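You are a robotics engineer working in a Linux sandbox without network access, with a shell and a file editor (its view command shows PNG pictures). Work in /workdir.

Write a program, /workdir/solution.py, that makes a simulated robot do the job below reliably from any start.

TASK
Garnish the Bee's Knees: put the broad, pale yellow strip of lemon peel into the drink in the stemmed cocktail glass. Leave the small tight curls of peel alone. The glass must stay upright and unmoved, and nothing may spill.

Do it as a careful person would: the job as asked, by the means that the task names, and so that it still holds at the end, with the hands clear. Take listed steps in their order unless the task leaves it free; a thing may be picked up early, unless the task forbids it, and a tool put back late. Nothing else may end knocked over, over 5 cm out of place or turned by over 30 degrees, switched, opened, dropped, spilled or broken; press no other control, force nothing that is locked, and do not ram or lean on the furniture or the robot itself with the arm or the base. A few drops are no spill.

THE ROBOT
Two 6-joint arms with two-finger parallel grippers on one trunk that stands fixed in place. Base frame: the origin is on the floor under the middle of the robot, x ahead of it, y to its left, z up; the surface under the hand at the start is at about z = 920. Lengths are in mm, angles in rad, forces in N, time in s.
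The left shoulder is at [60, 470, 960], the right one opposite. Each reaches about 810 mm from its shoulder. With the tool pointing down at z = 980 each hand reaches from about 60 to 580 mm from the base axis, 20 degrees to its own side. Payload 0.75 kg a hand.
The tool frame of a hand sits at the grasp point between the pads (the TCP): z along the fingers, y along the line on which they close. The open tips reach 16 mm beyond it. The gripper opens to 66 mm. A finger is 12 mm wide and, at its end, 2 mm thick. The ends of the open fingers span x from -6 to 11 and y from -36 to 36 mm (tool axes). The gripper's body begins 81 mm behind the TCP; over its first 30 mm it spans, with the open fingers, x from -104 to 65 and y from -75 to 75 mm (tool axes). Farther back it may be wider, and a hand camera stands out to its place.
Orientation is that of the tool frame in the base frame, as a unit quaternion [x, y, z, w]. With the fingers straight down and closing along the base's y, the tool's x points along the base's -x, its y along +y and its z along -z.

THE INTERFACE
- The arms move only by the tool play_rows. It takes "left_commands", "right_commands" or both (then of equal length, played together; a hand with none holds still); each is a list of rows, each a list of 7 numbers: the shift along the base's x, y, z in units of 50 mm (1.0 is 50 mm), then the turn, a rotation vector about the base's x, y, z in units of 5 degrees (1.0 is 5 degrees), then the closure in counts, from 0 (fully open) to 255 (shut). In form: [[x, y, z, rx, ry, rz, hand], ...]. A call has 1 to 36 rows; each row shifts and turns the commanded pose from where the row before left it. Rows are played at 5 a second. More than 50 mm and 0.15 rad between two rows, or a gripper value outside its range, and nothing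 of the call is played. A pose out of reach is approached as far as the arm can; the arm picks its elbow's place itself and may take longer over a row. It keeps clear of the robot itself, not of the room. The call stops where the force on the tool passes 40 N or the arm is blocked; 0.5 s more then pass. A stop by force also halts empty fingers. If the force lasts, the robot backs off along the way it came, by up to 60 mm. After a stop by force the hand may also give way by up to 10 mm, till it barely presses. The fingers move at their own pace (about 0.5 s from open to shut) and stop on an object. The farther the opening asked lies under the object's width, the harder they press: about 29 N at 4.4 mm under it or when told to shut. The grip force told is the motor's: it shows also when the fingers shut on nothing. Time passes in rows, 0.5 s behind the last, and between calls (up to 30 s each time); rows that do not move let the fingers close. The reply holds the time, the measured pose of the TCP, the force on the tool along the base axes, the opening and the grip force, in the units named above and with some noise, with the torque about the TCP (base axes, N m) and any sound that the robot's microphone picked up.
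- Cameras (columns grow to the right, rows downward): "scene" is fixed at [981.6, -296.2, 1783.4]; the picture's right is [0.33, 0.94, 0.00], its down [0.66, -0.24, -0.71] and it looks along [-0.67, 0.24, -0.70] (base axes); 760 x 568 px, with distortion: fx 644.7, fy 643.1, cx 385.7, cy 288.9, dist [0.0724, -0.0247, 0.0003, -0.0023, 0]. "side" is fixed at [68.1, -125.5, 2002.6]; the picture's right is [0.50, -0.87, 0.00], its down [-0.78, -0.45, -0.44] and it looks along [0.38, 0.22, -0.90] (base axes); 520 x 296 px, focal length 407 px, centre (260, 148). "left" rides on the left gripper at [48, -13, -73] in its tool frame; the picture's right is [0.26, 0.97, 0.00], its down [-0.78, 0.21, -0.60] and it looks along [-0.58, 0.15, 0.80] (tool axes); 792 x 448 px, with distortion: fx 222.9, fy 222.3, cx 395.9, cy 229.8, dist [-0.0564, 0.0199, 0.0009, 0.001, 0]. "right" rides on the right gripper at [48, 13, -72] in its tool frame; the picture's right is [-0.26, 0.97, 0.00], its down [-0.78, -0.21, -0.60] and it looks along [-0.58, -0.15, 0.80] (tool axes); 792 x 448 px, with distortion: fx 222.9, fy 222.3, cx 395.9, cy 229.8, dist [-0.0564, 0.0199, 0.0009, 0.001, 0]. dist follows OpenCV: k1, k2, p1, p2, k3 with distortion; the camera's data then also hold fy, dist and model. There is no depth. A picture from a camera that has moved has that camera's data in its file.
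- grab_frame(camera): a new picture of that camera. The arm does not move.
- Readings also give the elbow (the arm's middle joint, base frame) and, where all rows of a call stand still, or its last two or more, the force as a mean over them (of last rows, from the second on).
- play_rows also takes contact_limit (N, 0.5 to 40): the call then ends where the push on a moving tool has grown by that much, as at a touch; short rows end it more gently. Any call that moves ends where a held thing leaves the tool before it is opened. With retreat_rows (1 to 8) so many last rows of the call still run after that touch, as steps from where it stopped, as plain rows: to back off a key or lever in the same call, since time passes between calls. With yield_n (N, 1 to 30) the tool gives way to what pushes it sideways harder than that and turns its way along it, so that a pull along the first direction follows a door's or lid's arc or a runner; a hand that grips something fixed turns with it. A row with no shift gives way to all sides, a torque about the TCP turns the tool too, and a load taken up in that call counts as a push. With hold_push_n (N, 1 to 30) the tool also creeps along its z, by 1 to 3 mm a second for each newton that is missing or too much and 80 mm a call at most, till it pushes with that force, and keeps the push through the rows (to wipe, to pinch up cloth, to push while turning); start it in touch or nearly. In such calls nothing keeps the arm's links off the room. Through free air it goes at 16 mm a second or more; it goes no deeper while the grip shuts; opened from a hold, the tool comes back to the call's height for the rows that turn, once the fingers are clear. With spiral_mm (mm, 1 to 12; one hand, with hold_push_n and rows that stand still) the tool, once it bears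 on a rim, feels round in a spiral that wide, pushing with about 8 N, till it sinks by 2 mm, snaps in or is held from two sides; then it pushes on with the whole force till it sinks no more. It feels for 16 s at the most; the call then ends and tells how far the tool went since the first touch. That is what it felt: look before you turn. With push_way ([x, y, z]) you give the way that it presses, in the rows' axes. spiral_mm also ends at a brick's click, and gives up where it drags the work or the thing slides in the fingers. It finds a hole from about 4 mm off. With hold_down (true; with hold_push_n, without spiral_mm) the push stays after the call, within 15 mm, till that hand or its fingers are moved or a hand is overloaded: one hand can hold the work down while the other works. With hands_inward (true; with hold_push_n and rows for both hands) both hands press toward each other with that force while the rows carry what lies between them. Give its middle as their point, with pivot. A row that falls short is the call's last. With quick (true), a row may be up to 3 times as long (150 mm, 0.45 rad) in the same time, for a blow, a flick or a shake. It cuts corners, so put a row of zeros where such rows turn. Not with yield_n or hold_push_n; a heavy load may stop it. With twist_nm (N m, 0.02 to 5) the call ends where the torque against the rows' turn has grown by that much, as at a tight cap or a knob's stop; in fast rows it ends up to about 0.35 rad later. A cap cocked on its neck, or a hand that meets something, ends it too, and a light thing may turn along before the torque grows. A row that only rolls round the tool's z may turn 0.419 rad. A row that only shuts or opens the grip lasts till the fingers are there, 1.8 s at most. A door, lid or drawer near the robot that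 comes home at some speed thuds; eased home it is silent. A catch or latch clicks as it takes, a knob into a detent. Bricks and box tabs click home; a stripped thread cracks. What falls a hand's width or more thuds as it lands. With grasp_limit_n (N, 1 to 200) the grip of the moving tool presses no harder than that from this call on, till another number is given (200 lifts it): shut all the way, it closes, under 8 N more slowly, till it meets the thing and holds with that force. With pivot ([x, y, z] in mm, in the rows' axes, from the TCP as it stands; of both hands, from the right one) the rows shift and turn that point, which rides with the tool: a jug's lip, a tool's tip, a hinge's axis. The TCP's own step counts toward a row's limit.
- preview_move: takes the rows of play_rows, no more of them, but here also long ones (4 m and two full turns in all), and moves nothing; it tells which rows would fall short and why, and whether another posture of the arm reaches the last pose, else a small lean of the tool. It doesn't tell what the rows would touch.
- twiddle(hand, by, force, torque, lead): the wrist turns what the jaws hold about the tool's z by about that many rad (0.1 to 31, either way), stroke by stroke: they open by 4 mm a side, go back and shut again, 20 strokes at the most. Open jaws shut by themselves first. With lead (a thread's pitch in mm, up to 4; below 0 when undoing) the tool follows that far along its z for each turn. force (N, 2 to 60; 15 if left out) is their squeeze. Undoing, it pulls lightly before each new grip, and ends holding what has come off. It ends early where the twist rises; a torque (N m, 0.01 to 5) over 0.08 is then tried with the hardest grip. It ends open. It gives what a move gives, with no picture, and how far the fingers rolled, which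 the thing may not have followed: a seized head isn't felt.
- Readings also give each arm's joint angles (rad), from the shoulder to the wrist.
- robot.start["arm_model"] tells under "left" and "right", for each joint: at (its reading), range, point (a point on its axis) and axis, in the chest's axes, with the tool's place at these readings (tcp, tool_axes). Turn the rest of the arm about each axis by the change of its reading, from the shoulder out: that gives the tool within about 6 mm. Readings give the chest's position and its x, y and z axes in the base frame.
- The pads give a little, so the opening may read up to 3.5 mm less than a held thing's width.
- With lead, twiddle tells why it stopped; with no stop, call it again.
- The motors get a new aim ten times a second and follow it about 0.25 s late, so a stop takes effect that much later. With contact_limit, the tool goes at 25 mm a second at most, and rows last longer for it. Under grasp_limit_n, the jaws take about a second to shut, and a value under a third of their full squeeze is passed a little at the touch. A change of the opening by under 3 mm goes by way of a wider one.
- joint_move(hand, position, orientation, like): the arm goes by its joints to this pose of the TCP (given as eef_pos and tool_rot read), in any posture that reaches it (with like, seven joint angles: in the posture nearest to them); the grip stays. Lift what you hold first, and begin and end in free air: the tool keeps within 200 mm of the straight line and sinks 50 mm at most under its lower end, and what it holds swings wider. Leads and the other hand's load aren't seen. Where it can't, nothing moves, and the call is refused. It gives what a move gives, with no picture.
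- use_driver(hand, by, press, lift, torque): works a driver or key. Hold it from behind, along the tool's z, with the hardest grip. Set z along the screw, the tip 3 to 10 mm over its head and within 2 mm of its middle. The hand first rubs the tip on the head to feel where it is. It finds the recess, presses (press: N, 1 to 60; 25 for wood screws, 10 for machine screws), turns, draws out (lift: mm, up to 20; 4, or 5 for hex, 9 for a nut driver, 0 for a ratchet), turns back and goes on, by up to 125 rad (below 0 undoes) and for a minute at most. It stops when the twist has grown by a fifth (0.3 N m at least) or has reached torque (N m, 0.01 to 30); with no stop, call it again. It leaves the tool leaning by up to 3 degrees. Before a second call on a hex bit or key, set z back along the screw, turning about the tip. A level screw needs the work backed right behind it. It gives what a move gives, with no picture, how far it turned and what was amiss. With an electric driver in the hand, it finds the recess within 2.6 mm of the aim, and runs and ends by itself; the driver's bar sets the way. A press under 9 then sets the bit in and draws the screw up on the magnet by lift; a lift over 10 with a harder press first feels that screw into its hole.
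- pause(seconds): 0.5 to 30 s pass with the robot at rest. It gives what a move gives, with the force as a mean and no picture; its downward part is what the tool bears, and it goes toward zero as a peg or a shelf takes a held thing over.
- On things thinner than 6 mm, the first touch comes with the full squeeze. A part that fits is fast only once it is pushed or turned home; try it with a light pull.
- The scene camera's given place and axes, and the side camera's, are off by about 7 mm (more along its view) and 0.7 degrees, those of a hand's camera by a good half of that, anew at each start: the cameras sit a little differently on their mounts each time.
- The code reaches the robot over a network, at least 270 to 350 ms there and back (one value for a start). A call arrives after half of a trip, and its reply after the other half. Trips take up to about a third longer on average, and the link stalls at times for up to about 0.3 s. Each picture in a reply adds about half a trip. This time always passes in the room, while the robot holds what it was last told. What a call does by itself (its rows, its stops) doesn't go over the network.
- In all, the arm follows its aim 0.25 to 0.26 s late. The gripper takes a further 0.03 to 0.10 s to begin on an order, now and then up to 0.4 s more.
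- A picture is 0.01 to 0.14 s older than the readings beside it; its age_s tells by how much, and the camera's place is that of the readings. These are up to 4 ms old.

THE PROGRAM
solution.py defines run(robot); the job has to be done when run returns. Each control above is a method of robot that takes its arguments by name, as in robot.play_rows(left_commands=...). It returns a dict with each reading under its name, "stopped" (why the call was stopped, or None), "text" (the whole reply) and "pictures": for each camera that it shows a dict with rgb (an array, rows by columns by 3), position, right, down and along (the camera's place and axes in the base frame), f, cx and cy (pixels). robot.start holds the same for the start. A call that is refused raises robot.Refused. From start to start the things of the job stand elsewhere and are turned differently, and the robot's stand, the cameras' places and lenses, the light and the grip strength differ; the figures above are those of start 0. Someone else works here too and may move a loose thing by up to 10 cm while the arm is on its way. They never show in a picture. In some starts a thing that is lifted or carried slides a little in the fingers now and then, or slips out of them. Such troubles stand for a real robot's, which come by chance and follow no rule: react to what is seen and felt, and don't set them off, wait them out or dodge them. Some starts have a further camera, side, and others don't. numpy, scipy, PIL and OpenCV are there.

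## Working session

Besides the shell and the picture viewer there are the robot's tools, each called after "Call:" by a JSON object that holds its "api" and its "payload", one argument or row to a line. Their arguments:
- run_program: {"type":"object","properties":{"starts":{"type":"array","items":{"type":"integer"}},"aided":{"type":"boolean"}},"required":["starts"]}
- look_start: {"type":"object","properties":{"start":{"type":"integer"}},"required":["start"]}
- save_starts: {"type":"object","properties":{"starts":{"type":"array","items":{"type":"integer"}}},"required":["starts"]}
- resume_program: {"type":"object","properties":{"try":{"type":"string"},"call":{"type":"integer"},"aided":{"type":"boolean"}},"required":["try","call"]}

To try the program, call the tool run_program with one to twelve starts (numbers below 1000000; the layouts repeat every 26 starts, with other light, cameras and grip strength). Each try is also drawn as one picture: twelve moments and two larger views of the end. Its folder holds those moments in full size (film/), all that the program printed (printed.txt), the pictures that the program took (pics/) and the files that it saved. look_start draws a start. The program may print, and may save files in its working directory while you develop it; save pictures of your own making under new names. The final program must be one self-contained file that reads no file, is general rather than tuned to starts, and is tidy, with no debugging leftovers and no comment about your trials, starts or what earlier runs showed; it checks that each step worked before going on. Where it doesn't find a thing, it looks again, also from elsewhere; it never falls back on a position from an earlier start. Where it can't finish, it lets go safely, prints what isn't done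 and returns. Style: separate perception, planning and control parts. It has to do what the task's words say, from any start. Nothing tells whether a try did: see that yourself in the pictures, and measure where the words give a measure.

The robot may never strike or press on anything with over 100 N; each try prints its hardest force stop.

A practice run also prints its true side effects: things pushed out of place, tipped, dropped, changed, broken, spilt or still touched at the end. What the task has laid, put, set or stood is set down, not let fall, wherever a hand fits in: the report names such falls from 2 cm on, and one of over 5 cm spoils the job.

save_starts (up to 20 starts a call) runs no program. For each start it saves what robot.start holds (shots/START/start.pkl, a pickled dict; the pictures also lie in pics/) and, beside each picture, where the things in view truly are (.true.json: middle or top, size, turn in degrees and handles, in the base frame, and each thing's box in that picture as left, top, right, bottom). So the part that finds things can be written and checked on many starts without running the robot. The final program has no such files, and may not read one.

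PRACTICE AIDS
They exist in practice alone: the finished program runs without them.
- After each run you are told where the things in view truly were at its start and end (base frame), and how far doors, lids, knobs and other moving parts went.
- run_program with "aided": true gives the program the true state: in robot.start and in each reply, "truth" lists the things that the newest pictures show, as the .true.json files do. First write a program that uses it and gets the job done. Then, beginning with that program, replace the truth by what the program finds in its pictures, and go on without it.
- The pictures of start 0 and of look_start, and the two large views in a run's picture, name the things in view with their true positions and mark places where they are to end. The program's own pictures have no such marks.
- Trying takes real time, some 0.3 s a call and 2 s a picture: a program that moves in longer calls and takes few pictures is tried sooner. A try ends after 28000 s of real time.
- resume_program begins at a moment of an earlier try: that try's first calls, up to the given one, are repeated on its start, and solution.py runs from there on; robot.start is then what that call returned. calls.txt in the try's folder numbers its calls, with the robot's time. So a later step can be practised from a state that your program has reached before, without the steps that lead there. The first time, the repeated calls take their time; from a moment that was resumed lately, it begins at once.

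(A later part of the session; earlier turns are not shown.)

```bash
cd /workdir && cat src/00_head.py src/dbg.py; cat sm.sh sd.sh mk.sh; ls runs | tail -30
```

```text
"""Garnish a cocktail: put the broad strip of lemon peel into the drink in the stemmed glass.

Lengths are in mm and angles in rad, in the base frame unless a name says otherwise.
The file has four parts: models, perception, planning and control.
"""

import copy
import itertools
from dataclasses import dataclass

import cv2
import numpy as np
from scipy.optimize import least_squares
from scipy.spatial.transform import Rotation

# ======================================================================================
# Models: the things of the job, the arm and the cameras
# ======================================================================================

UP = np.array([0.0, 0.0, 1.0])
COUNTER_Z = 920.0

# The edge of the strip's face from its widest point: it is barrel-shaped, and one end curls up a little.
HALF_EDGE = np.array([[-17.7, 0.0, -0.55], [-17.55, 2.9, -0.3], [-17.0, 5.8, 0.35], [-13.9, 7.6, 0.25],
                      [-10.8, 8.95, 0.05], [-7.65, 9.9, -0.25], [-4.55, 10.5, -0.5], [-1.4, 10.8, -0.75],
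                      [1.7, 10.8, -0.95], [4.8, 10.45, -1.0], [7.95, 9.9, -0.9], [11.05, 9.15, -0.6],
                      [14.15, 8.2, -0.05], [17.3, 7.1, 0.8], [20.4, 5.85, 2.0], [20.05, 2.9, 1.5], [19.9, 0.0, 1.35]])
STRIP_EDGE = np.vstack([HALF_EDGE, HALF_EDGE[-2:0:-1] * [1, -1, 1]])
STRIP_LENGTH, STRIP_WIDTH = 37.5, 21.5
STRIP_SPREAD = np.array([10.0, 5.2])  # standard deviations of its area, along and across
STRIP_RISE = 4.0  # its face above the surface that it lies on
STRIP_Z = COUNTER_Z + STRIP_RISE

GLASS_HEIGHT, BOWL_DEPTH = 118.0, 48.0
RIM_RADIUS = 43.3
FOOT_RADIUS = 34.0
DRINK_RADIUS, DRINK_BELOW_RIM = 42.3, 11.3
RIM_Z = COUNTER_Z + GLASS_HEIGHT

SHOULDER = {"left": np.array([60.0, 470.0, 960.0]), "right": np.array([60.0, -470.0, 960.0])}
UPPER_ARM = np.array([60.0, 0.0, 300.0])
FOREARM = 300.0
WRIST_TO_TCP = 200.0
TIP = np.array([4.5, 0.0, 16.0])  # the point between the fingertips, in the tool frame
HAND_CAMERA = np.array([48.0, 0.0, -72.0])
FULL_OPENING = 66.0
RELEASE_GAP = 4.0  # by which each finger gives way to let go
LONGEST_STRETCH = 598.0  # from the shoulder to the wrist
JOINT_LOW = np.array([-2.9, -1.7, 0.2, -2.9, 0.2, -2.9])
JOINT_HIGH = np.array([2.9, 1.17, 3.0, 2.9, 2.13, 2.9])


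def turn(axis, angle):
    """Rotation matrix about the y or z axis."""
    c, s = np.cos(angle), np.sin(angle)
    if axis == "z":
        return np.array([[c, -s, 0.0], [s, c, 0.0], [0.0, 0.0, 1.0]])
    return np.array([[c, 0.0, s], [0.0, 1.0, 0.0], [-s, 0.0, c]])


def level(heading):
    """Horizontal unit vector."""
    return np.array([np.cos(heading), np.sin(heading), 0.0])


def wrapped(angle, period=2 * np.pi):
    return (angle + period / 2) % period - period / 2


def apart(a, b):
    """Horizontal distance."""
    return float(np.hypot(a[0] - b[0], a[1] - b[1]))


def bearing(side, point):
    """Heading from a shoulder to a point."""
    offset = point[:2] - SHOULDER[side][:2]
    return float(np.arctan2(offset[1], offset[0]))


def tool_frame(heading, tilt):
    """Tool axes with the fingers leaning from straight down toward a heading, both tips level."""
    return turn("z", heading) @ turn("y", -tilt) @ np.diag([-1.0, 1.0, -1.0])


def wrist_place(tip, frame):
    return tip - frame @ (TIP + WRIST_TO_TCP * UP)


def stretch(side, tip, frame):
    return float(np.linalg.norm(wrist_place(tip, frame) - SHOULDER[side]))


def forward_kinematics(side, q):
    """Tip position and tool axes at six joint angles."""
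    upper = turn("z", q[0]) @ turn("y", q[1])
    fore = upper @ turn("y", q[2])
    frame = fore @ turn("z", q[3]) @ turn("y", q[4]) @ turn("z", q[5])
    wrist = SHOULDER[side] + upper @ UPPER_ARM + FOREARM * fore[:, 2]
    return wrist + frame @ (TIP + WRIST_TO_TCP * UP), frame


def inverse_kinematics(side, tip, frame):
    """Joint angles with the elbow up; a wrist beyond reach is drawn in toward the shoulder."""
    wrist = wrist_place(tip, frame) - SHOULDER[side]
    upper, crank = np.linalg.norm(UPPER_ARM), np.arctan2(UPPER_ARM[0], UPPER_ARM[2])
    span = min(np.linalg.norm(wrist), LONGEST_STRETCH + 4)
    bend = np.arccos((span**2 - upper**2 - FOREARM**2) / (2 * upper * FOREARM))
    waist = np.arctan2(wrist[1], wrist[0])
    lean = np.arctan2(np.hypot(wrist[0], wrist[1]), wrist[2])
    lean -= np.arctan2(FOREARM * np.sin(bend), upper + FOREARM * np.cos(bend))
    hand = (turn("z", waist) @ turn("y", lean + bend)).T @ frame
    return np.array([waist, lean - crank, bend + crank, np.arctan2(hand[1, 2], hand[0, 2]),
                     np.arccos(np.clip(hand[2, 2], -1, 1)), np.arctan2(hand[2, 1], -hand[2, 0])])


def reachable(side, tip, frame, limit=LONGEST_STRETCH):
    if stretch(side, tip, frame) > limit:
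        return False
    q = inverse_kinematics(side, tip, frame)
    return bool(np.all(q > JOINT_LOW) and np.all(q < JOINT_HIGH))


def between(start, goal, step, turn_step, yaw=0.0):
    """Evenly spaced poses from one (tip, frame) to another, without the first; yaw is the turn about the vertical."""
    shift = goal[0] - start[0]
    spin = Rotation.from_matrix(turn("z", -yaw) @ goal[1] @ start[1].T).as_rotvec()
    count = max(1, int(np.ceil(max(np.linalg.norm(shift) / step, np.linalg.norm(np.r_[spin, yaw]) / turn_step))))
    shares = np.arange(1, count + 1) / count
    return [(start[0] + share * shift, turn("z", share * yaw) @ rotation @ start[1])
            for share, rotation in zip(shares, Rotation.from_rotvec(np.outer(shares, spin)).as_matrix())]


def course(side, start, goal, step, turn_step):
    """Poses along an arm's straight move, which turns the way round that its wrist can follow."""
    first, last = (bearing(side, tip) + wrapped(np.arctan2(-frame[0, 1], frame[1, 1]) - bearing(side, tip))
                   for tip, frame in (start, goal))
    return between(start, goal, step, turn_step, last - first)


class View:
    """One picture with its camera. A hand's view also knows the tool's pose (tip, frame)."""

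    def __init__(self, picture, tip=None, frame=None):
        self.rgb = np.asarray(picture["rgb"], np.float32)
        self.origin = np.array(picture["position"], float)
        self.axes = np.array([picture["right"], picture["down"], picture["along"]], float)
        self.lens = np.array([[picture["f"], 0.0, picture["cx"]],
                              [0.0, picture.get("fy", picture["f"]), picture["cy"]],
                              [0.0, 0.0, 1.0]])
        self.dist = np.array(picture.get("dist", np.zeros(5)), float)
        self.tip, self.frame = tip, frame

    def project(self, points):
        """Pixels of points; those far outside the field of view get negative ones."""
        local = (np.asarray(points, float) - self.origin) @ self.axes.T
        depth = np.maximum(local[..., 2], 1e-6)
        x, y = np.clip(local[..., 0] / depth, -9, 9), np.clip(local[..., 1] / depth, -9, 9)
        k1, k2, p1, p2, k3 = self.dist
        r2 = x * x + y * y
        gain = 1 + r2 * (k1 + r2 * (k2 + r2 * k3))
        bent = np.stack([x * gain + 2 * p1 * x * y + p2 * (r2 + 2 * x * x),
                         y * gain + 2 * p2 * x * y + p1 * (r2 + 2 * y * y)], -1)
        pixels = bent * np.diag(self.lens)[:2] + self.lens[:2, 2]
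        pixels[r2 > 1.5 * np.sum((self.lens[:2, 2] / self.lens[0, 0]) ** 2)] = -99.0
        return pixels

    def shows(self, pixels, margin=1):
        height, width = self.rgb.shape[:2]
        u, v = pixels[..., 0], pixels[..., 1]
        return (u >= margin) & (u < width - 1 - margin) & (v >= margin) & (v < height - 1 - margin)

    def rays(self, pixels):
        flat = cv2.undistortPoints(np.asarray(pixels, float).reshape(-1, 1, 2), self.lens, self.dist)
        rays = np.c_[flat[:, 0], np.ones(len(flat))] @ self.axes
        return rays / np.linalg.norm(rays, axis=1, keepdims=True)

    def on_plane(self, pixels, z):
        """Where the rays of pixels meet the level plane at height z below the camera."""
        rays = self.rays(pixels)
        return self.origin + rays * (z - self.origin[2]) / np.minimum(rays[:, 2:], -1e-3)

    def pixels_per_mm(self, point):
        return self.lens[0, 0] / max((point - self.origin) @ self.axes[2], 20.0)

    def skewed(self, skew):
        """A hand's view with the hand turned about its tip by a rotation vector."""
        rotation = Rotation.from_rotvec(skew).as_matrix()
        other = copy.copy(self)
        other.origin = self.tip + rotation @ (self.origin - self.tip)
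        other.axes, other.frame = self.axes @ rotation.T, rotation @ self.frame
        return other



# ---- development only
import pickle as _pk
LOG=[];_TXT=open('dbg.txt','w')
def D(*a):
    print(*[np.round(x,1) if isinstance(x,(np.ndarray,float)) else x for x in a],file=_TXT,flush=True)
_dg=lambda x:np.round(np.degrees(x),1)
class Spy:
    def __init__(s,r): s._r=r;s.start=r.start;s.Refused=r.Refused;s.truth={};s._t(r.start);s.n=0;s.last=r.start
    def _t(s,r):
        for t in r.get('truth') or []:
            if t['name'] in('broad lemon twist','cocktail glass'):
                k=t['name'].split()[-1]
                if k in s.truth and np.linalg.norm(np.subtract(t['centre'],s.truth[k]['centre']))>(1.5 if k=='glass' else 3): D('   TRUE',s.n,k,t['centre']) if k=='glass' or t['centre'][2]<926 or s.truth[k]['centre'][2]-t['centre'][2]>25 and t['centre'][2]<1010 else 0
                s.truth[k]=t
    def __getattr__(s,k):
        f=getattr(s._r,k)
        def g(**kw):
            r=f(**kw);s.n+=1;s._t(r)
            if k=='play_rows':
                s.last=r
                x=[l for l in r['text'].split('\n') if not l.startswith(('left_','right_','time','chest')) and 'joints allow' not in l]
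                if x or r['stopped']: D('   !!',s.n,x)
            if k=='grab_frame' and kw['camera'] in('scene','side'):
                LOG.append(dict(n=s.n,cam=kw['camera'],pic=r['pictures'][kw['camera']],truth=dict(s.truth),tag=_who()))
            s.pic=r.get('pictures')
            return r
        return g
def _who():
    import sys
    f=sys._getframe(1)
    while f and not(isinstance(f.f_locals.get('self'),Job) and f.f_code.co_name not in('fixed_views','<listcomp>')): f=f.f_back
    return f.f_code.co_name if f else ''
def _wrap(owner,name,after):
    f=owner[name] if isinstance(owner,dict) else getattr(owner,name)
    def g(*a,**k):
        r=f(*a,**k);after(r,*a);return r
    owner.__setitem__(name,g) if isinstance(owner,dict) else setattr(owner,name,g)
_wrap(Arm,'look',lambda v,s:LOG.append(dict(n=s.robot.n,cam=s.side,pic=s.robot.pic[s.side],tip=s.tip,frame=s.read_frame,skew=s.skew,seat=s.seat,opening=s.opening,truth=dict(s.robot.truth),tag=_who())))
_wrap(Arm,'move',lambda r,s,tip,frame,*a:D('  mv',s.robot.n,s.side[0],np.round(tip).astype(int),'err',s.tip-tip,'F',int(np.linalg.norm(s.robot.last[s.side+'_ft_force'])),'st',int(stretch(s.side,tip,frame)),'w',s.opening))
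_wrap(Arm,'touch_down',lambda r,s,tip,frame:D(' touch',s.robot.n,'err',s.tip-tip,'F',np.array(s.robot.last[s.side+'_ft_force'])))
_wrap(Arm,'shut_on',lambda r,s,w:D(' shut',s.robot.n,s.opening))
_wrap(Arm,'nudge',lambda r,s,d:D('  nudge',float(d),s.tip,s.opening,'F',np.array(s.robot.last[s.side+'_ft_force'])))
_G=globals()
def _gs(g,sc): return f'{g.side[0]} h{_dg(g.heading):.0f} t{_dg(g.tilt):.0f} s{_dg(g.slant):.0f} c{g.cost:.1f} gl{glass_clearance(*arm_balls(g.side,g.path(),g.opening),sc.glass.place):.0f}'
_wrap(_G,'plan_job',lambda p,sc,n:D('PLAN',sc.strip and sc.strip.place.round(),sc.strip and float(sc.strip.merit),sc.glass.place.round(),'%.2f'%sc.glass.merit,p and f'C{p.cost:.1f} {_gs(p.grasp,sc)} n{len(p.route)} '+(f'-> {p.lowering.centre[:2]} {_gs(p.lowering,sc)}' if p.lowering else '')))
def _loc(v,c):
    y=v.frame[:,1];return turn('z',np.pi/2-np.arctan2(y[1],y[0]))@(c-v.tip)
_wrap(_G,'sight_strip',lambda p,v,e,r:D(' see',None) if p is None else D(' see' if r>30 else ' DOWN',p.centre-e,'tip',_loc(v,p.centre),'roll',_dg(v.frame[2,1]),'h',int(_dg(p.heading)),'%.2f'%p.miss))
_fr=Job.find_rim
def _fr2(s,arm,span,rg):
    r=_fr(s,arm,span,rg);D(' SERVE',arm.side,'tilt',_dg(r[0].tilt));return r
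Job.find_rim=_fr2
_wrap(_G,'agreed_rim',lambda r,rims,e:D(' rim',r.centre,_dg(r.slope),'%.2f'%r.score,'top' if r is rims[0] else 'NOT TOP',['%.0f:%.2f'%(np.linalg.norm(x.centre-r.centre),x.score) for x in rims if np.linalg.norm(x.centre-r.centre)>5][:2]))
_wrap(_G,'peel_in_drink',lambda r,*a:D(' drink',r))
def _px(v):
    m=is_yellow(v.rgb);m[:110]=0;m[250:]=0;m[:,:320]=0;m[:,470:]=0
    n,l,st,c=cv2.connectedComponentsWithStats(m.astype(np.uint8));return c[1+st[1:,4].argmax()] if n>1 else None
_wrap(Arm,'look',lambda v,s:s.closure==SHUT and s.opening>1 and D(' held',s.robot.n,_px(v),s.opening))
Job.MOST_ROUNDS=12
_print=print
def print(*a,**k):
    if not k:_print(*a,file=_TXT,flush=True)
    _print(*a,**k)
_run=run
def run(robot):
    spy=Spy(robot)
    if robot.start['time_s']>0:
        st=dict(robot.start);st['pictures']={}
        for c in('scene','side','left','right'):
            try: st['pictures'][c]=robot.grab_frame(camera=c)['pictures'][c]
            except robot.Refused: pass
        for k in SHOULDER: D('resume',k,st[k+'_joint angles']);st[k+'_joint angles']=[0,-.337,0,1.585,0,1.9,0]
        spy.start=st
        _i=Job.__init__
        def _i2(s,r): _i(s,r);s.may_be_in_drink=True
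        Job.__init__=_i2
    try: _run(spy)
    finally: _pk.dump(LOG,open('log.pkl','wb'))
#!/bin/bash
# very compact
for r in runs/$1_start*; do echo "== $r"; ./sd.sh $(basename $r) | grep -v -E "^ (rim|see \[|held|touch|SERVE)" | cut -c1-135; done
#!/bin/bash
# compact debug view
grep -v -E "^  mv|^  nudge" runs/$1/dbg.txt | sed -E 's/ +/ /g; s/\[ /[/g; s/\. / /g; s/stopped in row/row/; s/; the commanded pose is now the measured one//' | cut -c1-150
#!/bin/bash
cd /workdir
if [ "$1" = final ]; then cat src/[0-4]*.py > solution.py; else cat src/[0-4]*.py src/dbg.py $1 > solution.py; fi
python3 -m py_compile solution.py && wc -l solution.py
016_start6
017_start2
018_start6
019_start6
020_start0
020_start1
020_start4
020_start5
020_start7
021_start7
022_start7
023_start7
024_start7
025_start10
025_start12
025_start3
025_start9
026_start12
027_start6
028_start28
028_start30
028_start32
028_start33
028_start34
028_start37
029_start7
030_start27
030_start29
030_start31
030_start36
```

```bash
cd /workdir && cat src/10_perc.py src/12_glass.py src/14_scene.py
```

```text
# ======================================================================================
# Perception
# ======================================================================================


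def sample(image, pixels):
    """Interpolated values of an image at an array of pixels."""
    flat = pixels.reshape(-1, 2).astype(np.float32)
    count = len(flat)
    grid = np.resize(flat, (-(-count // 1024), 1024, 2))
    values = cv2.remap(image, grid, None, cv2.INTER_LINEAR, borderMode=cv2.BORDER_REPLICATE)
    return values.reshape(-1, *image.shape[2:])[:count].reshape(pixels.shape[:-1] + image.shape[2:])


def lattice(centre, spans, step):
    """Points of a regular grid round a centre, as rows."""
    lines = [c + step * np.arange(-(s // step), s // step + 1) for c, s in zip(centre, spans)]
    return np.stack(np.meshgrid(*lines, indexing="ij"), -1).reshape(-1, len(lines))


def normals(pixels, next_pixels):
    along = next_pixels - pixels
    along /= np.maximum(np.linalg.norm(along, axis=-1, keepdims=True), 1e-9)
    return np.stack([-along[..., 1], along[..., 0]], -1)


def zero_contour(image, zoom=4):
    """The longest outline of an image's positive regions, in fractions of pixels."""
    fine = cv2.resize(image, None, fx=zoom, fy=zoom, interpolation=cv2.INTER_LINEAR)
    contours, _ = cv2.findContours((fine > 0).astype(np.uint8), cv2.RETR_EXTERNAL, cv2.CHAIN_APPROX_NONE)
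    return (max(contours, key=len, default=np.zeros((1, 1, 2)))[:, 0] + 0.5) / zoom - 0.5


def climb(score, start, spread):
    """The nearby peak of a function of rows of parameters, by the cross-entropy method."""
    random, covariance = np.random.default_rng(0), np.diag(np.square(spread))
    for _ in range(12):
        trials = random.multivariate_normal(start, covariance, 200)
        best = trials[np.argsort(score(trials))[-25:]]
        start, covariance = best.mean(axis=0), 0.3 * covariance + 0.9 * np.cov(best.T)
    return start, float(score(start[None])[0])


def yellowness(rgb):
    return np.minimum(rgb[..., 0], rgb[..., 1]) - rgb[..., 2]


def is_yellow(rgb):
    """Pale yellow like the pith or deep orange-yellow like the zest, but not brown like wood."""
    least = np.maximum(0.11 * rgb.max(axis=-1), 1.07 * rgb[..., 0] - 1.2 * rgb[..., 1])
    return yellowness(rgb) > np.maximum(least, 18.0)


# ---- The cameras' true poses ---------------------------------------------------------

# Straight edges of a finger as its camera sees them: from, to (tool frame, y from the pad), samples.
FINGER_EDGES = [((9.4, 0.8, 15.4), (16.7, 19.2, -24.0), 14),
                ((9.4, 0.3, 15.6), (-0.3, 0.0, 16.4), 6),
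                ((-0.3, 0.0, 16.4), (-14.1, 3.0, -24.0), 14)]


def camera_seat(view, opening):
    """How far a hand's camera sits from its given place (tool axes), from the fingers' outline."""
    def outline(shift):
        edges = np.vstack([np.add(a, np.linspace(0.1 + shift, 0.9 + shift, n)[:, None] * np.subtract(b, a))
                           for a, b, n in FINGER_EDGES]) + [0.0, opening / 2, 0.0]
        return view.tip + (np.vstack([edges, edges * [1, -1, 1]]) - TIP) @ view.frame.T

    points = outline(0.0)
    across = normals(view.project(points), view.project(outline(0.01)))
    seat = np.zeros(3)
    for blur, span, step in ((2.0, 16.5, 1.5), (1.0, 2.0, 0.4)):
        image = cv2.GaussianBlur(np.sqrt(view.rgb + 4), (0, 0), blur)
        seats = lattice(seat, [span] * 3, step)
        pixels = view.project(points - (seats @ view.frame.T)[:, None])
        edge = np.linalg.norm(sample(image, pixels + blur * across) - sample(image, pixels - blur * across), axis=-1)
        score = np.mean(edge / (edge + 1.2), axis=1)
        seat = seats[score.argmax()]
    return seat


def squaring_turn(view, room, guess, doubts):
    """The rotation vector that lines a view's straight edges up best with the three axes of the room."""
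    grey = np.sqrt(255 * view.rgb.mean(axis=2)).astype(np.uint8)
    ends = cv2.createLineSegmentDetector().detect(grey)[0]
    ends = np.zeros((0, 2, 2)) if ends is None else ends.reshape(-1, 2, 2)
    lengths = np.linalg.norm(ends[:, 0] - ends[:, 1], axis=1)
    ends, lengths = ends[lengths > 14], lengths[lengths > 14]
    if not len(ends):
        return guess
    first, second = view.rays(ends[:, 0]), view.rays(ends[:, 1])
    planes, middles = (v / np.linalg.norm(v, axis=1, keepdims=True) for v in (np.cross(first, second), first + second))

    def score(turns, slack=0.005):
        axes = Rotation.from_rotvec(-turns).as_matrix() @ room
        slants = np.min(np.abs(planes @ axes) / np.sqrt(1.02 - (middles @ axes) ** 2), axis=2)
        support = np.exp(-0.5 * (slants / np.hypot(slack, 0.25 / lengths)) ** 2) @ np.minimum(lengths, 80.0)
        return support - 25.0 * np.sum(((turns - guess) / doubts) ** 2, axis=1)

    turns = lattice(guess, 2.5 * doubts, 0.02)
    return climb(score, turns[score(turns, 0.015).argmax()], [0.01] * 3)[0]


def room_axes(view):
    """The room's axes in the base frame, from a fixed camera's view."""
    return turn("z", -squaring_turn(view, np.eye(3), np.zeros(3), np.array([0.012, 0.012, 0.3]))[2])


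# ---- The strip of peel ---------------------------------------------------------------


@dataclass
class Patch:
    """A yellow patch, measured as if it lay flat at a given height."""

    outline: np.ndarray  # pixels
    centre: np.ndarray
    heading: float  # of its long axis
    spread: np.ndarray
    solidity: float
    depth_of_colour: float  # 0 is white, 1 is pure yellow
    hue: float  # green over red
    backdrop: float  # share of its surroundings that is yellow, or brighter than itself

    def misfit(self, tolerance):
        """How unlike the broad strip it is; about 1 for the strip itself."""
        size = np.sum((np.log(self.spread / STRIP_SPREAD) / tolerance) ** 2)
        pith = (max(0.87 - self.hue, 0) / 0.04) ** 2 + (2.0 if self.depth_of_colour > 0.62 else 0.0)
        zest = 2.5 + (max(0.3 - self.depth_of_colour, 0) / 0.04) ** 2
        return size + (max(0.95 - self.solidity, 0) / 0.04) ** 2 + min(pith, zest) + 3.0 * self.backdrop


def flat_shape(view, outline, z):
    """Centre, heading, spread and solidity of an outline laid on the plane at height z."""
    flat = view.on_plane(outline, z)[:, :2]
    middle = flat.mean(axis=0)
    polygon = (flat - middle).astype(np.float32)
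    m = cv2.moments(polygon)
    area = max(m["m00"], 1e-6)
    spread = np.sqrt(np.maximum(np.linalg.eigvalsh([[m["mu20"], m["mu11"]], [m["mu11"], m["mu02"]]]) / area, 1e-6))
    centre = np.array([middle[0] + m["m10"] / area, middle[1] + m["m01"] / area, z])
    heading = 0.5 * np.arctan2(2 * m["mu11"], m["mu20"] - m["mu02"])
    return centre, heading, spread[::-1], area / max(cv2.contourArea(cv2.convexHull(polygon)), 1e-6)


def yellow_patches(view, z):
    """All separate yellow patches that lie wholly in a picture."""
    rgb = cv2.GaussianBlur(view.rgb, (0, 0), 0.6)
    mask, yellow, bright = is_yellow(rgb), yellowness(rgb), rgb.max(axis=2)
    count, labels, stats, _ = cv2.connectedComponentsWithStats(mask.astype(np.uint8), connectivity=4)
    pad, patches = 6, []
    for label in range(1, count):
        left, top, width, height, area = stats[label]
        corners = np.array([[left, top], [left + width - 1, top + height - 1]])
        if not 25 <= area <= 12000 or not view.shows(corners).all():
            continue
        x0, y0 = max(left - pad, 0), max(top - pad, 0)
        box = np.s_[y0:top + height + pad, x0:left + width + pad]
        own = (labels[box] == label).astype(np.uint8)
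        near = cv2.dilate(own, np.ones((3, 3), np.uint8))
        around = (cv2.dilate(near, np.ones((9, 9), np.uint8)) > 0) & (near == 0)
        strength = np.percentile(yellow[box][own > 0], 65)
        outline = zero_contour(yellow[box] * near - 0.5 * strength, 3) + [x0, y0]
        if len(outline) < 12 or view.rays(outline)[:, 2].max() > -0.1:
            continue
        own_brightness = np.median(bright[box][own > 0])
        backdrop = np.mean(mask[box][around] | (rgb[box].min(axis=2)[around] > 0.85 * own_brightness))
        red, green, _ = np.median(rgb[box][own > 0], axis=0)
        patches.append(Patch(outline, *flat_shape(view, outline, z), strength / own_brightness, green / red, backdrop))
    return patches


def patch_near(view, expected, radius):
    """The patch of about the strip's size that lies where the strip is expected, or None."""
    patches = [patch for patch in yellow_patches(view, expected[2])
               if apart(patch.centre, expected) < radius and 0.45 < np.prod(patch.spread / STRIP_SPREAD) < 2.6]
    return min(patches, key=lambda patch: patch.misfit(0.3) + apart(patch.centre, expected) / 10, default=None)


@dataclass
class Sighting:
    """The strip's pose, from the outline of its face in one picture."""

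    centre: np.ndarray
    heading: float
    miss: float  # mean distance of the outline from the model's


def face_rays(view, patch):
    """Rays to the edge of a patch's face. Pith up, that leaves out the deeper yellow of its cut sides."""
    corner = np.maximum(patch.outline.min(axis=0) - 4, 0).astype(int)
    right, bottom = (patch.outline.max(axis=0) + 5).astype(int)
    rgb = view.rgb[corner[1]:bottom, corner[0]:right]
    inside = cv2.fillPoly(np.zeros(rgb.shape[:2], np.uint8), [(patch.outline - corner).round().astype(np.int32)], 1)
    colour = np.median(rgb[inside > 0], axis=0)
    bright, yellow = 2.0 * (rgb[..., 1] / colour[1] - 0.72), yellowness(rgb) / yellowness(colour) - 0.5
    pale = (rgb[..., 2] - 0.77 * colour[2] / colour[1] * rgb[..., 1]) / (0.32 * colour[1])
    marks = [bright, yellow, pale] if patch.hue > 0.83 else [bright + 0.1, yellow + 0.2]
    outline = zero_contour(np.min(marks, axis=0)) + corner
    return view.rays(outline[np.linspace(0, len(outline) - 1, 70).astype(int)])


def sight_strip(view, expected, radius):
    """Fit the strip's shape to the patch near its expected place, so that its size tells its distance.

    A patch that is only roughly like the strip is taken to lie at the expected height. None if there is no such patch.
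    """
    patch = patch_near(view, expected, radius)
    if not patch:
        return None
    rays, distance = face_rays(view, patch), np.linalg.norm(patch.centre - view.origin)
    along = (patch.centre - view.origin) / distance
    sideways = np.cross(along, view.axes[1]) / np.linalg.norm(np.cross(along, view.axes[1]))

    def flattened(directions):
        return distance * directions @ np.c_[sideways, np.cross(along, sideways)] / (directions @ along)[:, None]

    def misses(pose, edge):
        attitude = turn("z", pose[3]) @ Rotation.from_rotvec([*pose[4:], 0.0]).as_matrix()
        corners = flattened(pose[:3] + edge @ attitude.T - view.origin)
        sides, offsets = np.roll(corners, -1, axis=0) - corners, flattened(rays)[:, None] - corners
        shares = np.clip(np.sum(offsets * sides, axis=2) / np.sum(sides**2, axis=1), 0.0, 1.0)
        gaps = np.linalg.norm(offsets - shares[..., None] * sides, axis=2)
        outside = sides[:, 0] * offsets[..., 1] - sides[:, 1] * offsets[..., 0]
        nearest = np.arange(len(rays)), gaps.argmin(axis=1)
        return np.r_[gaps[nearest] * np.sign(outside[nearest]), 0.02 * (pose[2] - expected[2]), 50.0 * pose[4:]]

    def fitted(heading, side_up):
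        pose = np.r_[patch.centre, heading, 0.0, 0.0]
        for slack in (1.0, 0.2):
            fit = least_squares(misses, pose, loss="soft_l1", f_scale=slack, x_scale=[1.0] * 3 + [0.05] * 3,
                                max_nfev=30, args=(STRIP_EDGE * [1, 1, side_up],))
            pose = fit.x
        return Sighting(pose[:3], pose[3], float(np.mean(np.abs(fit.fun[:len(rays)]))))

    best = min((fitted(patch.heading + half_turn, side_up) for half_turn in (0.0, np.pi) for side_up in (1, -1)),
               key=lambda sighting: sighting.miss)
    if best.miss < 0.4 and abs(best.centre[2] - expected[2]) < 0.2 * distance:
        return best
    return Sighting(patch.centre, patch.heading, np.inf) if patch.misfit(0.25) < 12.0 else None


def peel_in_fingers(view):
    """Whether yellow shows between the fingertips of a hand's view."""
    points = view.tip + lattice([0.0, 0.0, -3.0], [6.0, 7.0, 3.0], 1.0) @ view.frame.T
    return bool(np.mean(is_yellow(sample(view.rgb, view.project(points)))) > 0.15)


# ---- The glass -----------------------------------------------------------------------

DIRECTIONS = 16
LEAST_RIM_SCORE = 0.36
LEAST_PEEL_AREA = 900.0


@dataclass
class Rim:
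    """The rim of the glass as one picture shows it."""

    centre: np.ndarray
    slope: np.ndarray  # of its plane along x and y; only an error of the camera's pose makes one
    score: float

    @property
    def pose(self):
        return np.r_[self.centre, self.slope][None]


def shifted(image, offset):
    matrix = np.float32([[1, 0, offset[0]], [0, 1, offset[1]]])
    return cv2.warpAffine(image, matrix, image.shape[1::-1], flags=cv2.INTER_LINEAR | cv2.WARP_INVERSE_MAP,
                          borderMode=cv2.BORDER_REPLICATE)


def line_and_edge_maps(view, reach):
    """For each direction, how much each pixel looks like a thin line and like an edge (0 to 1)."""
    grey = np.log(view.rgb.mean(axis=2) + 12)
    lines, edges = [], []
    for angle in np.arange(DIRECTIONS) * np.pi / DIRECTIONS:
        along, across = reach * level(angle), reach * level(angle + np.pi / 2)
        middle = sum(shifted(grey, k * along) for k in range(-2, 3)) / 5
        a, b = shifted(middle, across), shifted(middle, -across)
        lines.append(np.maximum(np.minimum(a, b) - middle, 0.5 * (middle - np.maximum(a, b))).clip(0))
        edges.append(np.maximum(np.abs(shifted(middle, across / 2) - shifted(middle, -across / 2)), lines[-1]))

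    def sharpened(maps, half):
        maps = np.array(maps)
        maps *= (maps / (maps.max(axis=0) + 1e-4)) ** 2
        return maps / (maps + half)

    return sharpened(lines, 0.06), sharpened(edges, 0.1)


def ring_pixels(view, poses, radius, drop, count):
    """Pixels of rings about the glass's axis, for poses given as rows of centre and slope."""
    angles = np.arange(count) * 2 * np.pi / count
    spokes = radius * np.c_[np.cos(angles), np.sin(angles)]
    flat = (poses[:, :2] + drop * poses[:, 3:])[:, None] + spokes
    return view.project(np.dstack([flat, poses[:, 2:3] - drop + poses[:, 3:] @ spokes.T]))


def ring_response(view, maps, pixels):
    """Mean of directed maps along closed rings of pixels."""
    tangent = np.roll(pixels, 1, axis=1) - np.roll(pixels, -1, axis=1)
    direction = np.round(np.arctan2(tangent[..., 1], tangent[..., 0]) * DIRECTIONS / np.pi) % DIRECTIONS
    stacked = np.dstack([pixels[..., 0], pixels[..., 1] + direction * maps.shape[1]])
    return np.mean(sample(maps.reshape(-1, maps.shape[2]), stacked) * view.shows(pixels), axis=1)


def opacity(view, pose):
    """How much brighter a ring is inside than outside: a white dish is, clear glass is not."""
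    grey = np.log(view.rgb.mean(axis=2) + 12)
    inside = sample(grey, np.hstack([ring_pixels(view, pose, r, 0.0, 24) for r in (20.0, 33.0)]))
    outside = sample(grey, ring_pixels(view, pose, RIM_RADIUS + 12, 0.0, 48))
    return float(np.clip(np.percentile(inside, 35) - np.percentile(outside, 65) - 0.2, 0.0, 0.4))


def find_rims(view, guess, spans, depth_doubt, slope_doubt, seeds):
    """Rings that look like the rim with the drink under it, within spans of a guess; the best first.

    seeds tells how many fits to start at the likeliest place, at the next likeliest, and so on.
    """
    step, scale = 3.0, view.pixels_per_mm(guess)
    places = lattice(guess[:2], spans, step)
    places = places[view.shows(view.project(np.c_[places, np.full(len(places), guess[2])]))]
    if not len(places):
        return []
    lines, edges = line_and_edge_maps(view, max(1.4, 2.0 * scale))
    lines = 0.7 * lines + 0.3 * edges
    slack = np.ones((2 * int(np.ceil(0.5 * step * scale)) + 1,) * 2, np.uint8)
    loose = np.array([cv2.blur(cv2.dilate(layer, slack), slack.shape) for layer in lines])

    def contrast(poses, maps, count):
        return (ring_response(view, maps, ring_pixels(view, poses, RIM_RADIUS, 0.0, count))
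                - 0.5 * ring_response(view, maps, ring_pixels(view, poses, RIM_RADIUS + 8, -2.0, count // 2)))

    def score(poses):
        drink = ring_response(view, edges, ring_pixels(view, poses, DRINK_RADIUS, DRINK_BELOW_RIM, 64))
        doubt = ((poses[:, 2] - guess[2]) / depth_doubt) ** 2 + np.sum((poses[:, 3:] / slope_doubt) ** 2, axis=1)
        return contrast(poses, lines, 96) + 0.45 * drink - 0.01 * doubt

    away = level(np.arctan2(*(guess - view.origin)[1::-1]))[:2]
    layers = [np.c_[places, np.tile([z, *(slope * away)], (len(places), 1))]
              for z in lattice([guess[2]], [1.8 * depth_doubt], 6.0)[:, 0]
              for slope in lattice([0.0], [1.6 * slope_doubt], 0.06)[:, 0]]
    poses, rough = np.vstack(layers), np.concatenate([contrast(layer, loose, 32) for layer in layers])
    rims = []
    for count in seeds:
        near = np.linalg.norm(poses[:, :2] - poses[rough.argmax(), :2], axis=1) < 35
        local, rough = np.where(near, rough, -1), np.where(near, -1, rough)
        for _ in range(count):
            seed = poses[local.argmax()]
            local[np.linalg.norm(poses[:, :3] - seed[:3], axis=1) < 6] = -1
            pose, value = climb(score, seed, [2.0, 2.0, 2.0] + [0.4 * slope_doubt] * 2)
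            rims.append(Rim(pose[:3], pose[3:], value - opacity(view, pose[None])))
    return sorted(rims, key=lambda rim: -rim.score)


def agreed_rim(rims, earlier_rims):
    """The fit in the newest picture that the fits in earlier pictures bear out best."""
    def support(rim, others):
        return max(other.score - np.clip(0.012 * (np.linalg.norm(other.centre - rim.centre) - 4), 0.0, 0.12)
                   for other in others)

    return max(rims, key=lambda rim: rim.score + sum(support(rim, others) for others in earlier_rims))


def peel_in_drink(view, rim):
    """Area of yellow that shows through the surface of the drink, in square mm."""
    points = lattice(rim.centre[:2], [DRINK_RADIUS] * 2, 1.0)
    points = points[np.linalg.norm(points - rim.centre[:2], axis=1) < DRINK_RADIUS - 4]
    pixels = view.project(np.c_[points, rim.centre[2] - DRINK_BELOW_RIM + (points - rim.centre[:2]) @ rim.slope])
    return float(np.sum(is_yellow(sample(view.rgb, pixels)) & view.shows(pixels)))


# ---- The whole counter ---------------------------------------------------------------

WORK_CENTRE, WORK_SPANS = np.array([520.0, 0.0]), np.array([290.0, 620.0])
LEAST_MERIT, SURE_MERIT = 1.5, 6.0  # of a find of the strip


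@dataclass
class Find:
    """A place where the strip or the rim of the glass may be."""

    place: np.ndarray
    merit: float
    heading: float = 0.0


def strip_finds(view):
    tolerance = 0.13 if view.tip is None else 0.2
    return [Find(patch.centre, 10.0 - patch.misfit(tolerance), patch.heading)
            for patch in yellow_patches(view, STRIP_Z)
            if patch.misfit(tolerance) < 10.0 and np.all(np.abs(patch.centre[:2] - WORK_CENTRE) < WORK_SPANS)]


def glass_finds(view):
    if view.tip is None:
        rims = find_rims(view, np.r_[WORK_CENTRE, RIM_Z], WORK_SPANS, 7.0, 0.01, (2, 2, 2, 2))
    else:
        rims = find_rims(view, np.array([WORK_CENTRE[0], view.tip[1], RIM_Z]), (220.0, 260.0), 6.0, 0.015, (3, 3, 3))
    finds = []
    for rim in rims:
        place = view.on_plane(view.project(rim.centre[None]), RIM_Z)[0]
        if rim.score > 0.35 and all(apart(place, find.place) > 40 for find in finds):
            finds.append(Find(place, rim.score - 0.3))
    return finds


def likeliest(finds_of_views, refuted, least_merit=0.0):
    """The find that the views bear out best together, or None. Places that a closer look refuted count less."""
    finds = list(itertools.chain(*finds_of_views))
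    pooled = []
    for find in finds:
        group = [other for other in finds if apart(other.place, find.place) < 45]
        merits = np.array([other.merit for other in group])
        heading = np.angle(merits @ np.exp([2j * other.heading for other in group])) / 2
        discount = 0.4 ** sum(apart(find.place, place) < 45 for place in refuted)
        pooled.append(Find(np.average([other.place for other in group], 0, merits), merits.sum() * discount, heading))
    return max((find for find in pooled if find.merit > least_merit), key=lambda find: find.merit, default=None)


def has_moved(place, finds_before, finds_now):
    """Whether no fixed camera shows a thing at its place any more, and one shows it somewhere new."""
    elsewhere = False
    for before, now in zip(finds_before, finds_now):
        for old in (find for find in before if apart(find.place, place) < 45):
            if any(apart(find.place, old.place) < 9 for find in now):
                return False
            elsewhere |= any(find.merit > 0.5 * old.merit and apart(find.place, old.place) < 140
                             and all(apart(find.place, other.place) >= 9 for other in before) for find in now)
    return elsewhere


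class Clutter:
    """How high things may stand on the counter: the space that no fixed camera sees as bare."""

    STEP, LAYER, LAYERS = 10.0, 15.0, 21

    def __init__(self, views, strip, glass):
        self.corner = WORK_CENTRE - WORK_SPANS
        shape = (2 * WORK_SPANS // self.STEP + 1).astype(int)
        places = lattice(WORK_CENTRE, WORK_SPANS, self.STEP)
        solid = np.ones((self.LAYERS, len(places)), bool)
        points = np.array([np.c_[places, np.full(len(places), COUNTER_Z + (k + 0.5) * self.LAYER)]
                           for k in range(self.LAYERS)])
        for view in views:
            pixels = view.project(points)
            solid &= (sample(self.busy(view, strip, glass), pixels) > 0) | ~view.shows(pixels)
        self.heights = (COUNTER_Z + self.LAYER * np.cumprod(solid, axis=0).sum(axis=0)).reshape(shape)

    @staticmethod
    def busy(view, strip, glass):
        """Mask of all that has sharp edges, but for the strip and the glass."""
        scale = view.pixels_per_mm(np.r_[WORK_CENTRE, COUNTER_Z])
        image = cv2.GaussianBlur(np.log(view.rgb + 25), (0, 0), 0.8)
        mask = (np.hypot(cv2.Sobel(image, -1, 1, 0), cv2.Sobel(image, -1, 0, 1)).max(axis=2) > 0.6).astype(np.uint8)
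        for patch in yellow_patches(view, STRIP_Z):
            if strip and apart(patch.centre, strip.place) < 35:
                cv2.polylines(mask, [patch.outline.round().astype(np.int32)], True, 0, 9)
        if glass:
            pose = np.r_[glass.place, 0.0, 0.0][None]
            rings = np.vstack([ring_pixels(view, pose, radius + 14, drop, 24)[0] for radius, drop in
                               ((RIM_RADIUS, 0.0), (RIM_RADIUS, 25.0), (FOOT_RADIUS, GLASS_HEIGHT))])
            if rings.min() > -99:
                cv2.fillConvexPoly(mask, cv2.convexHull(rings.round().astype(np.int32)), 0)

        def disc(radius):
            return cv2.getStructuringElement(cv2.MORPH_ELLIPSE, (2 * round(radius * scale) + 1,) * 2)

        return cv2.dilate(cv2.morphologyEx(mask, cv2.MORPH_CLOSE, disc(22)), disc(6))

    def height_at(self, points):
        cells = np.round((points[..., :2] - self.corner) / self.STEP).astype(int)
        inside = np.all((cells >= 0) & (cells < self.heights.shape), axis=-1)
        cells[~inside] = 0
        return np.where(inside, self.heights[cells[..., 0], cells[..., 1]], COUNTER_Z)


@dataclass
class Scene:
    """What is known of the counter; strip and glass are None where they weren't found."""

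    strip: Find
    glass: Find
    clutter: Clutter
    strip_finds: list  # of each view, the fixed ones first
    glass_finds: list
```

```bash
cd /workdir && for r in runs/02[0-8]_* runs/030_*; do [ -f $r/dbg.txt ] || continue; grep -E "^ (DOWN|shut)|^PLAN" $r/dbg.txt | awk -v R=$(basename $r) '/PLAN/{p=$0} /DOWN/{d=$0} /shut/{match(p,/[lr] h-?[0-9]+ t[0-9]+ s-?[0-9]+/); g=substr(p,RSTART,RLENGTH); sub(/.*tip/,"",d); print R, g, d, "=>", $3}'; done | sed -E 's/ +/ /g'
```

```text
020_start0 [-3.3 -0.5 2.6] roll 1.0 h 258 0.06 => 20.9
020_start0 [-3.4 -1. 3. ] roll -0.2 h 264 0.07 => 20.9
020_start1 [-4.7 -0. 2.5] roll 0.0 h -78 0.07 => 21.0
020_start4 [-4. -1.1 1. ] roll -0.2 h 201 0.09 => 21.0
020_start5 [-5.9 0.4 2.7] roll -0.2 h 136 0.15 => 21.1
020_start7 [-4.1 0.2 0.7] roll -0.1 h 31 0.07 => 20.7
020_start7 [-3.8 -1.3 -0.8] roll -0.1 h 68 0.06 => 20.9
025_start10 l h-88 t35 s-80 [-4.6 -1.1 2.6] roll -0.5 h 9 0.10 => 37.8
025_start12 l h54 t20 s0 [-4.8 0.4 2.7] roll -0.1 h 233 0.08 => 20.9
025_start12 r h54 t35 s0 [-5.3 -1.5 0.2] roll 0.4 h 53 0.06 => 20.9
025_start3 l h0 t0 s0 [-4.4 0.2 4.3] roll -0.3 h 180 0.08 => 21.1
025_start3 r h88 t35 s0 [-6.2 0.8 1. ] roll -0.2 h 88 0.08 => 21.1
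025_start9 l h59 t30 s20 [-3.6 0.2 1.9] roll -0.4 h 78 0.07 => 20.2
025_start9 l h52 t20 s10 [-4. -0.9 2.6] roll 0.1 h 62 0.07 => 21.1
028_start28 l h-31 t40 s80 [-4.4 -0.4 -0.5] roll -0.2 h 48 0.07 => 37.7
028_start28 r h55 t40 s0 [-5.3 0.8 0.8] roll -0.2 h 55 0.08 => 21.2
028_start30 r h21 t45 s0 [-3.8 1.8 -0.5] roll -0.2 h 201 0.07 => 21.1
028_start32 l h-99 t35 s0 [-3.2 -0.7 2. ] roll 0.4 h 80 0.05 => 21.0
028_start33 l h31 t35 s0 [-4.8 0.9 1.1] roll 0.4 h 31 0.07 => 21.1
028_start34 l h-51 t20 s0 [-4.3 -0.7 2. ] roll 0.2 h 127 0.39 => 20.9
028_start34 r h98 t35 s0 [-4.8 0.2 1.4] roll 0.0 h 98 0.08 => 20.9
028_start37 l h-85 t20 s0 [-5.3 1.3 2.6] roll -0.5 h -85 0.07 => 21.0
030_start27 l h-79 t20 s0 [-5.1 0. 2.3] roll -0.3 h -79 0.07 => 21.1
030_start27 l h-43 t30 s0 [-5. -0.3 0.8] roll 0.3 h -43 0.10 => 21.1
030_start27 l h-34 t45 s0 [-4.7 0.8 0.1] roll -0.1 h -34 0.06 => 21.1
030_start27 l h-47 t35 s0 [-4.5 -0.6 0.9] roll 0.2 h -46 0.08 => 21.1
030_start27 l h-41 t30 s0 [-5.1 0.5 0.7] roll -0.0 h -41 0.09 => 21.1
030_start27 l h-47 t30 s0 [-5.2 1.1 1.2] roll -0.2 h -47 0.07 => 21.1
030_start29 l h-0 t10 s0 [-4.8 1. 3.9] roll -0.5 h 179 0.09 => 21.0
030_start29 r h87 t35 s0 [-4.6 0.6 1.3] roll -0.2 h 86 0.08 => 21.0
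030_start29 r h85 t35 s0 [-4.8 0.4 1. ] roll 0.4 h 85 0.07 => 21.0
030_start29 r h109 t45 s10 [-3.5 0.7 -0.1] roll -0.3 h 118 0.07 => 15.0
030_start29 r h90 t40 s0 [-4. 2. 0.7] roll -0.0 h 89 0.06 => 21.0
030_start29 r h24 t40 s10 [-5. -0.3 1. ] roll -0.2 h 33 0.08 => 21.0
030_start29 r h-26 t45 s40 [-4.5 0.9 0.5] roll 0.3 h -13 0.10 => 19.6
030_start31 l h-44 t20 s0 [-5.2 0.9 2.7] roll 0.2 h 135 0.18 => 21.0
030_start31 l h4 t45 s-40 [-2. -0.2 1.5] roll -0.1 h 183 0.05 => 0.0
030_start31 r h24 t45 s-10 [-4.1 1.8 -0.2] roll 0.1 h 194 0.05 => 21.0
030_start31 l h4 t30 s0 [-3.9 -0. 0.7] roll -0.3 h 184 0.06 => 0.0
030_start31 l h26 t45 s50 [-4.2 0.1 -0.8] roll -0.5 h 210 0.04 => 21.0
030_start31 l h1 t45 s-10 [-4.3 2.9 1.7] roll -0.3 h 170 0.05 => 21.0
030_start31 l h51 t40 s50 [-6.7 -0.2 -0.5] roll -0.6 h 63 0.05 => 20.8
030_start31 l h-36 t35 s0 [-5.3 0.3 2.1] roll -0.1 h -36 0.07 => 21.0
030_start31 l h-34 t20 s0 [-5.4 1.1 2.8] roll -0.6 h -33 0.08 => 21.0
030_start36 l h-66 t35 s0 [-3.6 -1.7 1.4] roll 0.2 h -66 0.07 => 21.1
```

```bash
cd /workdir && grep -n -B22 -A6 "shut [0-9]* 0.0" runs/030_start31/dbg.txt | sed -E 's/ +/ /g' | cut -c1-150
```

```text
60- mv 83 l [483 54 939] err [-0.4 4.6 -7.3] F 9 st 523 w 53.8
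61- mv 84 l [483 54 939] err [ 0.1 -0. 0.2] F 6 st 523 w 53.8
62- mv 85 l [483 54 916] err [-0.2 -0.5 5.2] F 5 st 518 w 53.8
63- nudge -3.0 [482.6 53.4 920.4] 54.0 F [ 0.5 -3.6 8.2]
64- nudge 6.9 [482.4 53.5 920.2] 53.8 F [-4.6 9.1 0.1]
65- touch 87 err [-0.2 -0.6 -0.3] F [-4.6 9.1 0.1]
66- DOWN [10.1 -1.9 0.5] tip [ 5.8 -1.9 1.4] roll -0.1 h 202 0.04
67- mv 90 l [482 53 938] err [0.6 0.9 0.1] F 8 st 523 w 53.8
68- mv 91 l [493 52 939] err [-0.3 0.4 2.8] F 19 st 530 w 53.8
69- mv 92 l [493 52 939] err [ 0.5 -0.6 0.9] F 21 st 530 w 53.8
70- mv 93 l [493 52 916] err [ 0.7 -0.7 4.5] F 10 st 525 w 53.5
71- nudge -3.0 [493.7 51.3 920. ] 53.3 F [ 2.2 -9.4 12. ]
72- nudge 6.3 [493.6 51.4 920.1] 53.3 F [-4.1 3.6 6.5]
73- touch 95 err [ 0.9 -0.8 -0.6] F [-4.1 3.6 6.5]
74- DOWN [0.4 0. 0.4] tip [-4.9 0.9 1.3] roll -0.1 h 201 0.05
75- TRUE 99 twist [488.0, 42.0, 924.0]
76- mv 100 l [493 52 915] err [ 0.3 -1.3 4.7] F 12 st 525 w 54.0
77- nudge -3.0 [493.4 50.9 920.1] 54.0 F [-3.7 4.1 7.9]
78- nudge 6.7 [493.2 51.2 920.2] 54.4 F [-2.9 4.2 3.2]
79- touch 102 err [ 0.1 -1. -0.3] F [-2.9 4.2 3.2]
80- DOWN [ 2.6 -1. 0.5] tip [-2. -0.2 1.5] roll -0.1 h 183 0.05
81- TRUE 105 twist [520.0, 45.0, 924.0]
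82: shut 105 0.0
83-Looking again, as the fingers didn't get the strip by its middle.
84- mv 108 l [481 53 940] err [ 0.1 1.9 -5.6] F 20 st 524 w 54.4
85- mv 109 l [481 53 963] err [ 0.6 0.6 -2. ] F 8 st 530 w 54.4
86- mv 110 l [419 48 986] err [-0.6 -0.2 1.9] F 21 st 513 w 54.4
87- mv 111 l [ 302 40 1088] err [0.9 0.9 0.8] F 7 st 531 w 54.4
88- mv 112 l [ 300 470 1140] err [-0.5 -1.9 7.8] F 14 st 465 w 54.4
--
132- rim [ 487.4 164. 1036.9] [ 0.6 -0.1] 1.00 top ['146:0.26', '141:0.26']
133- mv 171 l [ 489 163 1083] err [-1.9 0.3 2. ] F 4 st 535 w 54.4
134- rim [ 487.2 164.1 1036.7] [ 0.5 -0.4] 1.00 top ['89:0.30', '86:0.30']
135- SERVE left tilt 27.5
136- mv 174 l [ 319 35 1088] err [-0. 1.4 -1.3] F 24 st 568 w 54.4
137- see [ -8.4 -0.3 -12.9] tip [ 105.6 -30.6 -176. ] roll -0.5 h 183 0.12
138-PLAN [427. 15. 911.] 15.8 [ 487. 164. 1037.] 1.06 C3.3 l h4 t30 s0 c0.7 gl73 n3 
139- mv 179 l [ 307 28 1088] err [-0.8 -1.5 1.2] F 8 st 568 w 54.4
140- mv 181 l [389 12 983] err [-0.4 0.1 -0.6] F 19 st 558 w 43.7
141- see [ 9. 1.3 10.8] tip [ 47.3 0.6 -60.1] roll 0.2 h 184 0.07
142- mv 184 l [439 18 962] err [-0.8 4. -1.3] F 24 st 568 w 43.7
143- see [ 0.8 -0.5 1. ] tip [ -2.3 -6.5 -37.6] roll 0.2 h 184 0.07
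144- mv 189 l [441 16 939] err [ 2.1 -3.4 3.6] F 5 st 563 w 43.7
145- see [-0.2 0.1 0. ] tip [ -6.6 3.6 -19.3] roll -0.8 h 184 0.06
146- mv 192 l [441 16 939] err [-0.9 0.4 -4.6] F 25 st 563 w 43.7
147- mv 193 l [441 16 939] err [-1. 0.9 -2.6] F 30 st 563 w 43.7
148- mv 194 l [441 16 939] err [ 0.4 0.6 -1.6] F 9 st 563 w 43.7
149- mv 195 l [441 16 916] err [ 0.1 -1.4 6.8] F 5 st 557 w 43.7
150- nudge 5.8 [440.3 16. 921.7] 43.7 F [-7.6 13.6 -2.9]
151- touch 196 err [-0.6 0.1 0.8] F [-7.6 13.6 -2.9]
152- DOWN [ 0.2 0. -1.4] tip [-3.9 -0. 0.7] roll -0.3 h 184 0.06
153- TRUE 199 twist [470.0, 42.0, 924.0]
154: shut 199 0.0
155-Looking again, as the fingers didn't get the strip by its middle.
156- mv 202 l [441 16 939] err [ 1.4 -0.2 2.5] F 24 st 563 w 43.9
157- mv 203 l [439 18 962] err [ 0.2 -0.4 -1.9] F 8 st 568 w 43.9
158- mv 204 l [389 12 983] err [-0.3 -1.6 1.4] F 27 st 558 w 43.9
159- mv 205 l [ 307 28 1088] err [ 0.7 -0.7 0.1] F 7 st 568 w 43.9
160- mv 206 l [ 300 470 1140] err [-0.7 0.9 7.7] F 15 st 465 w 43.9
```

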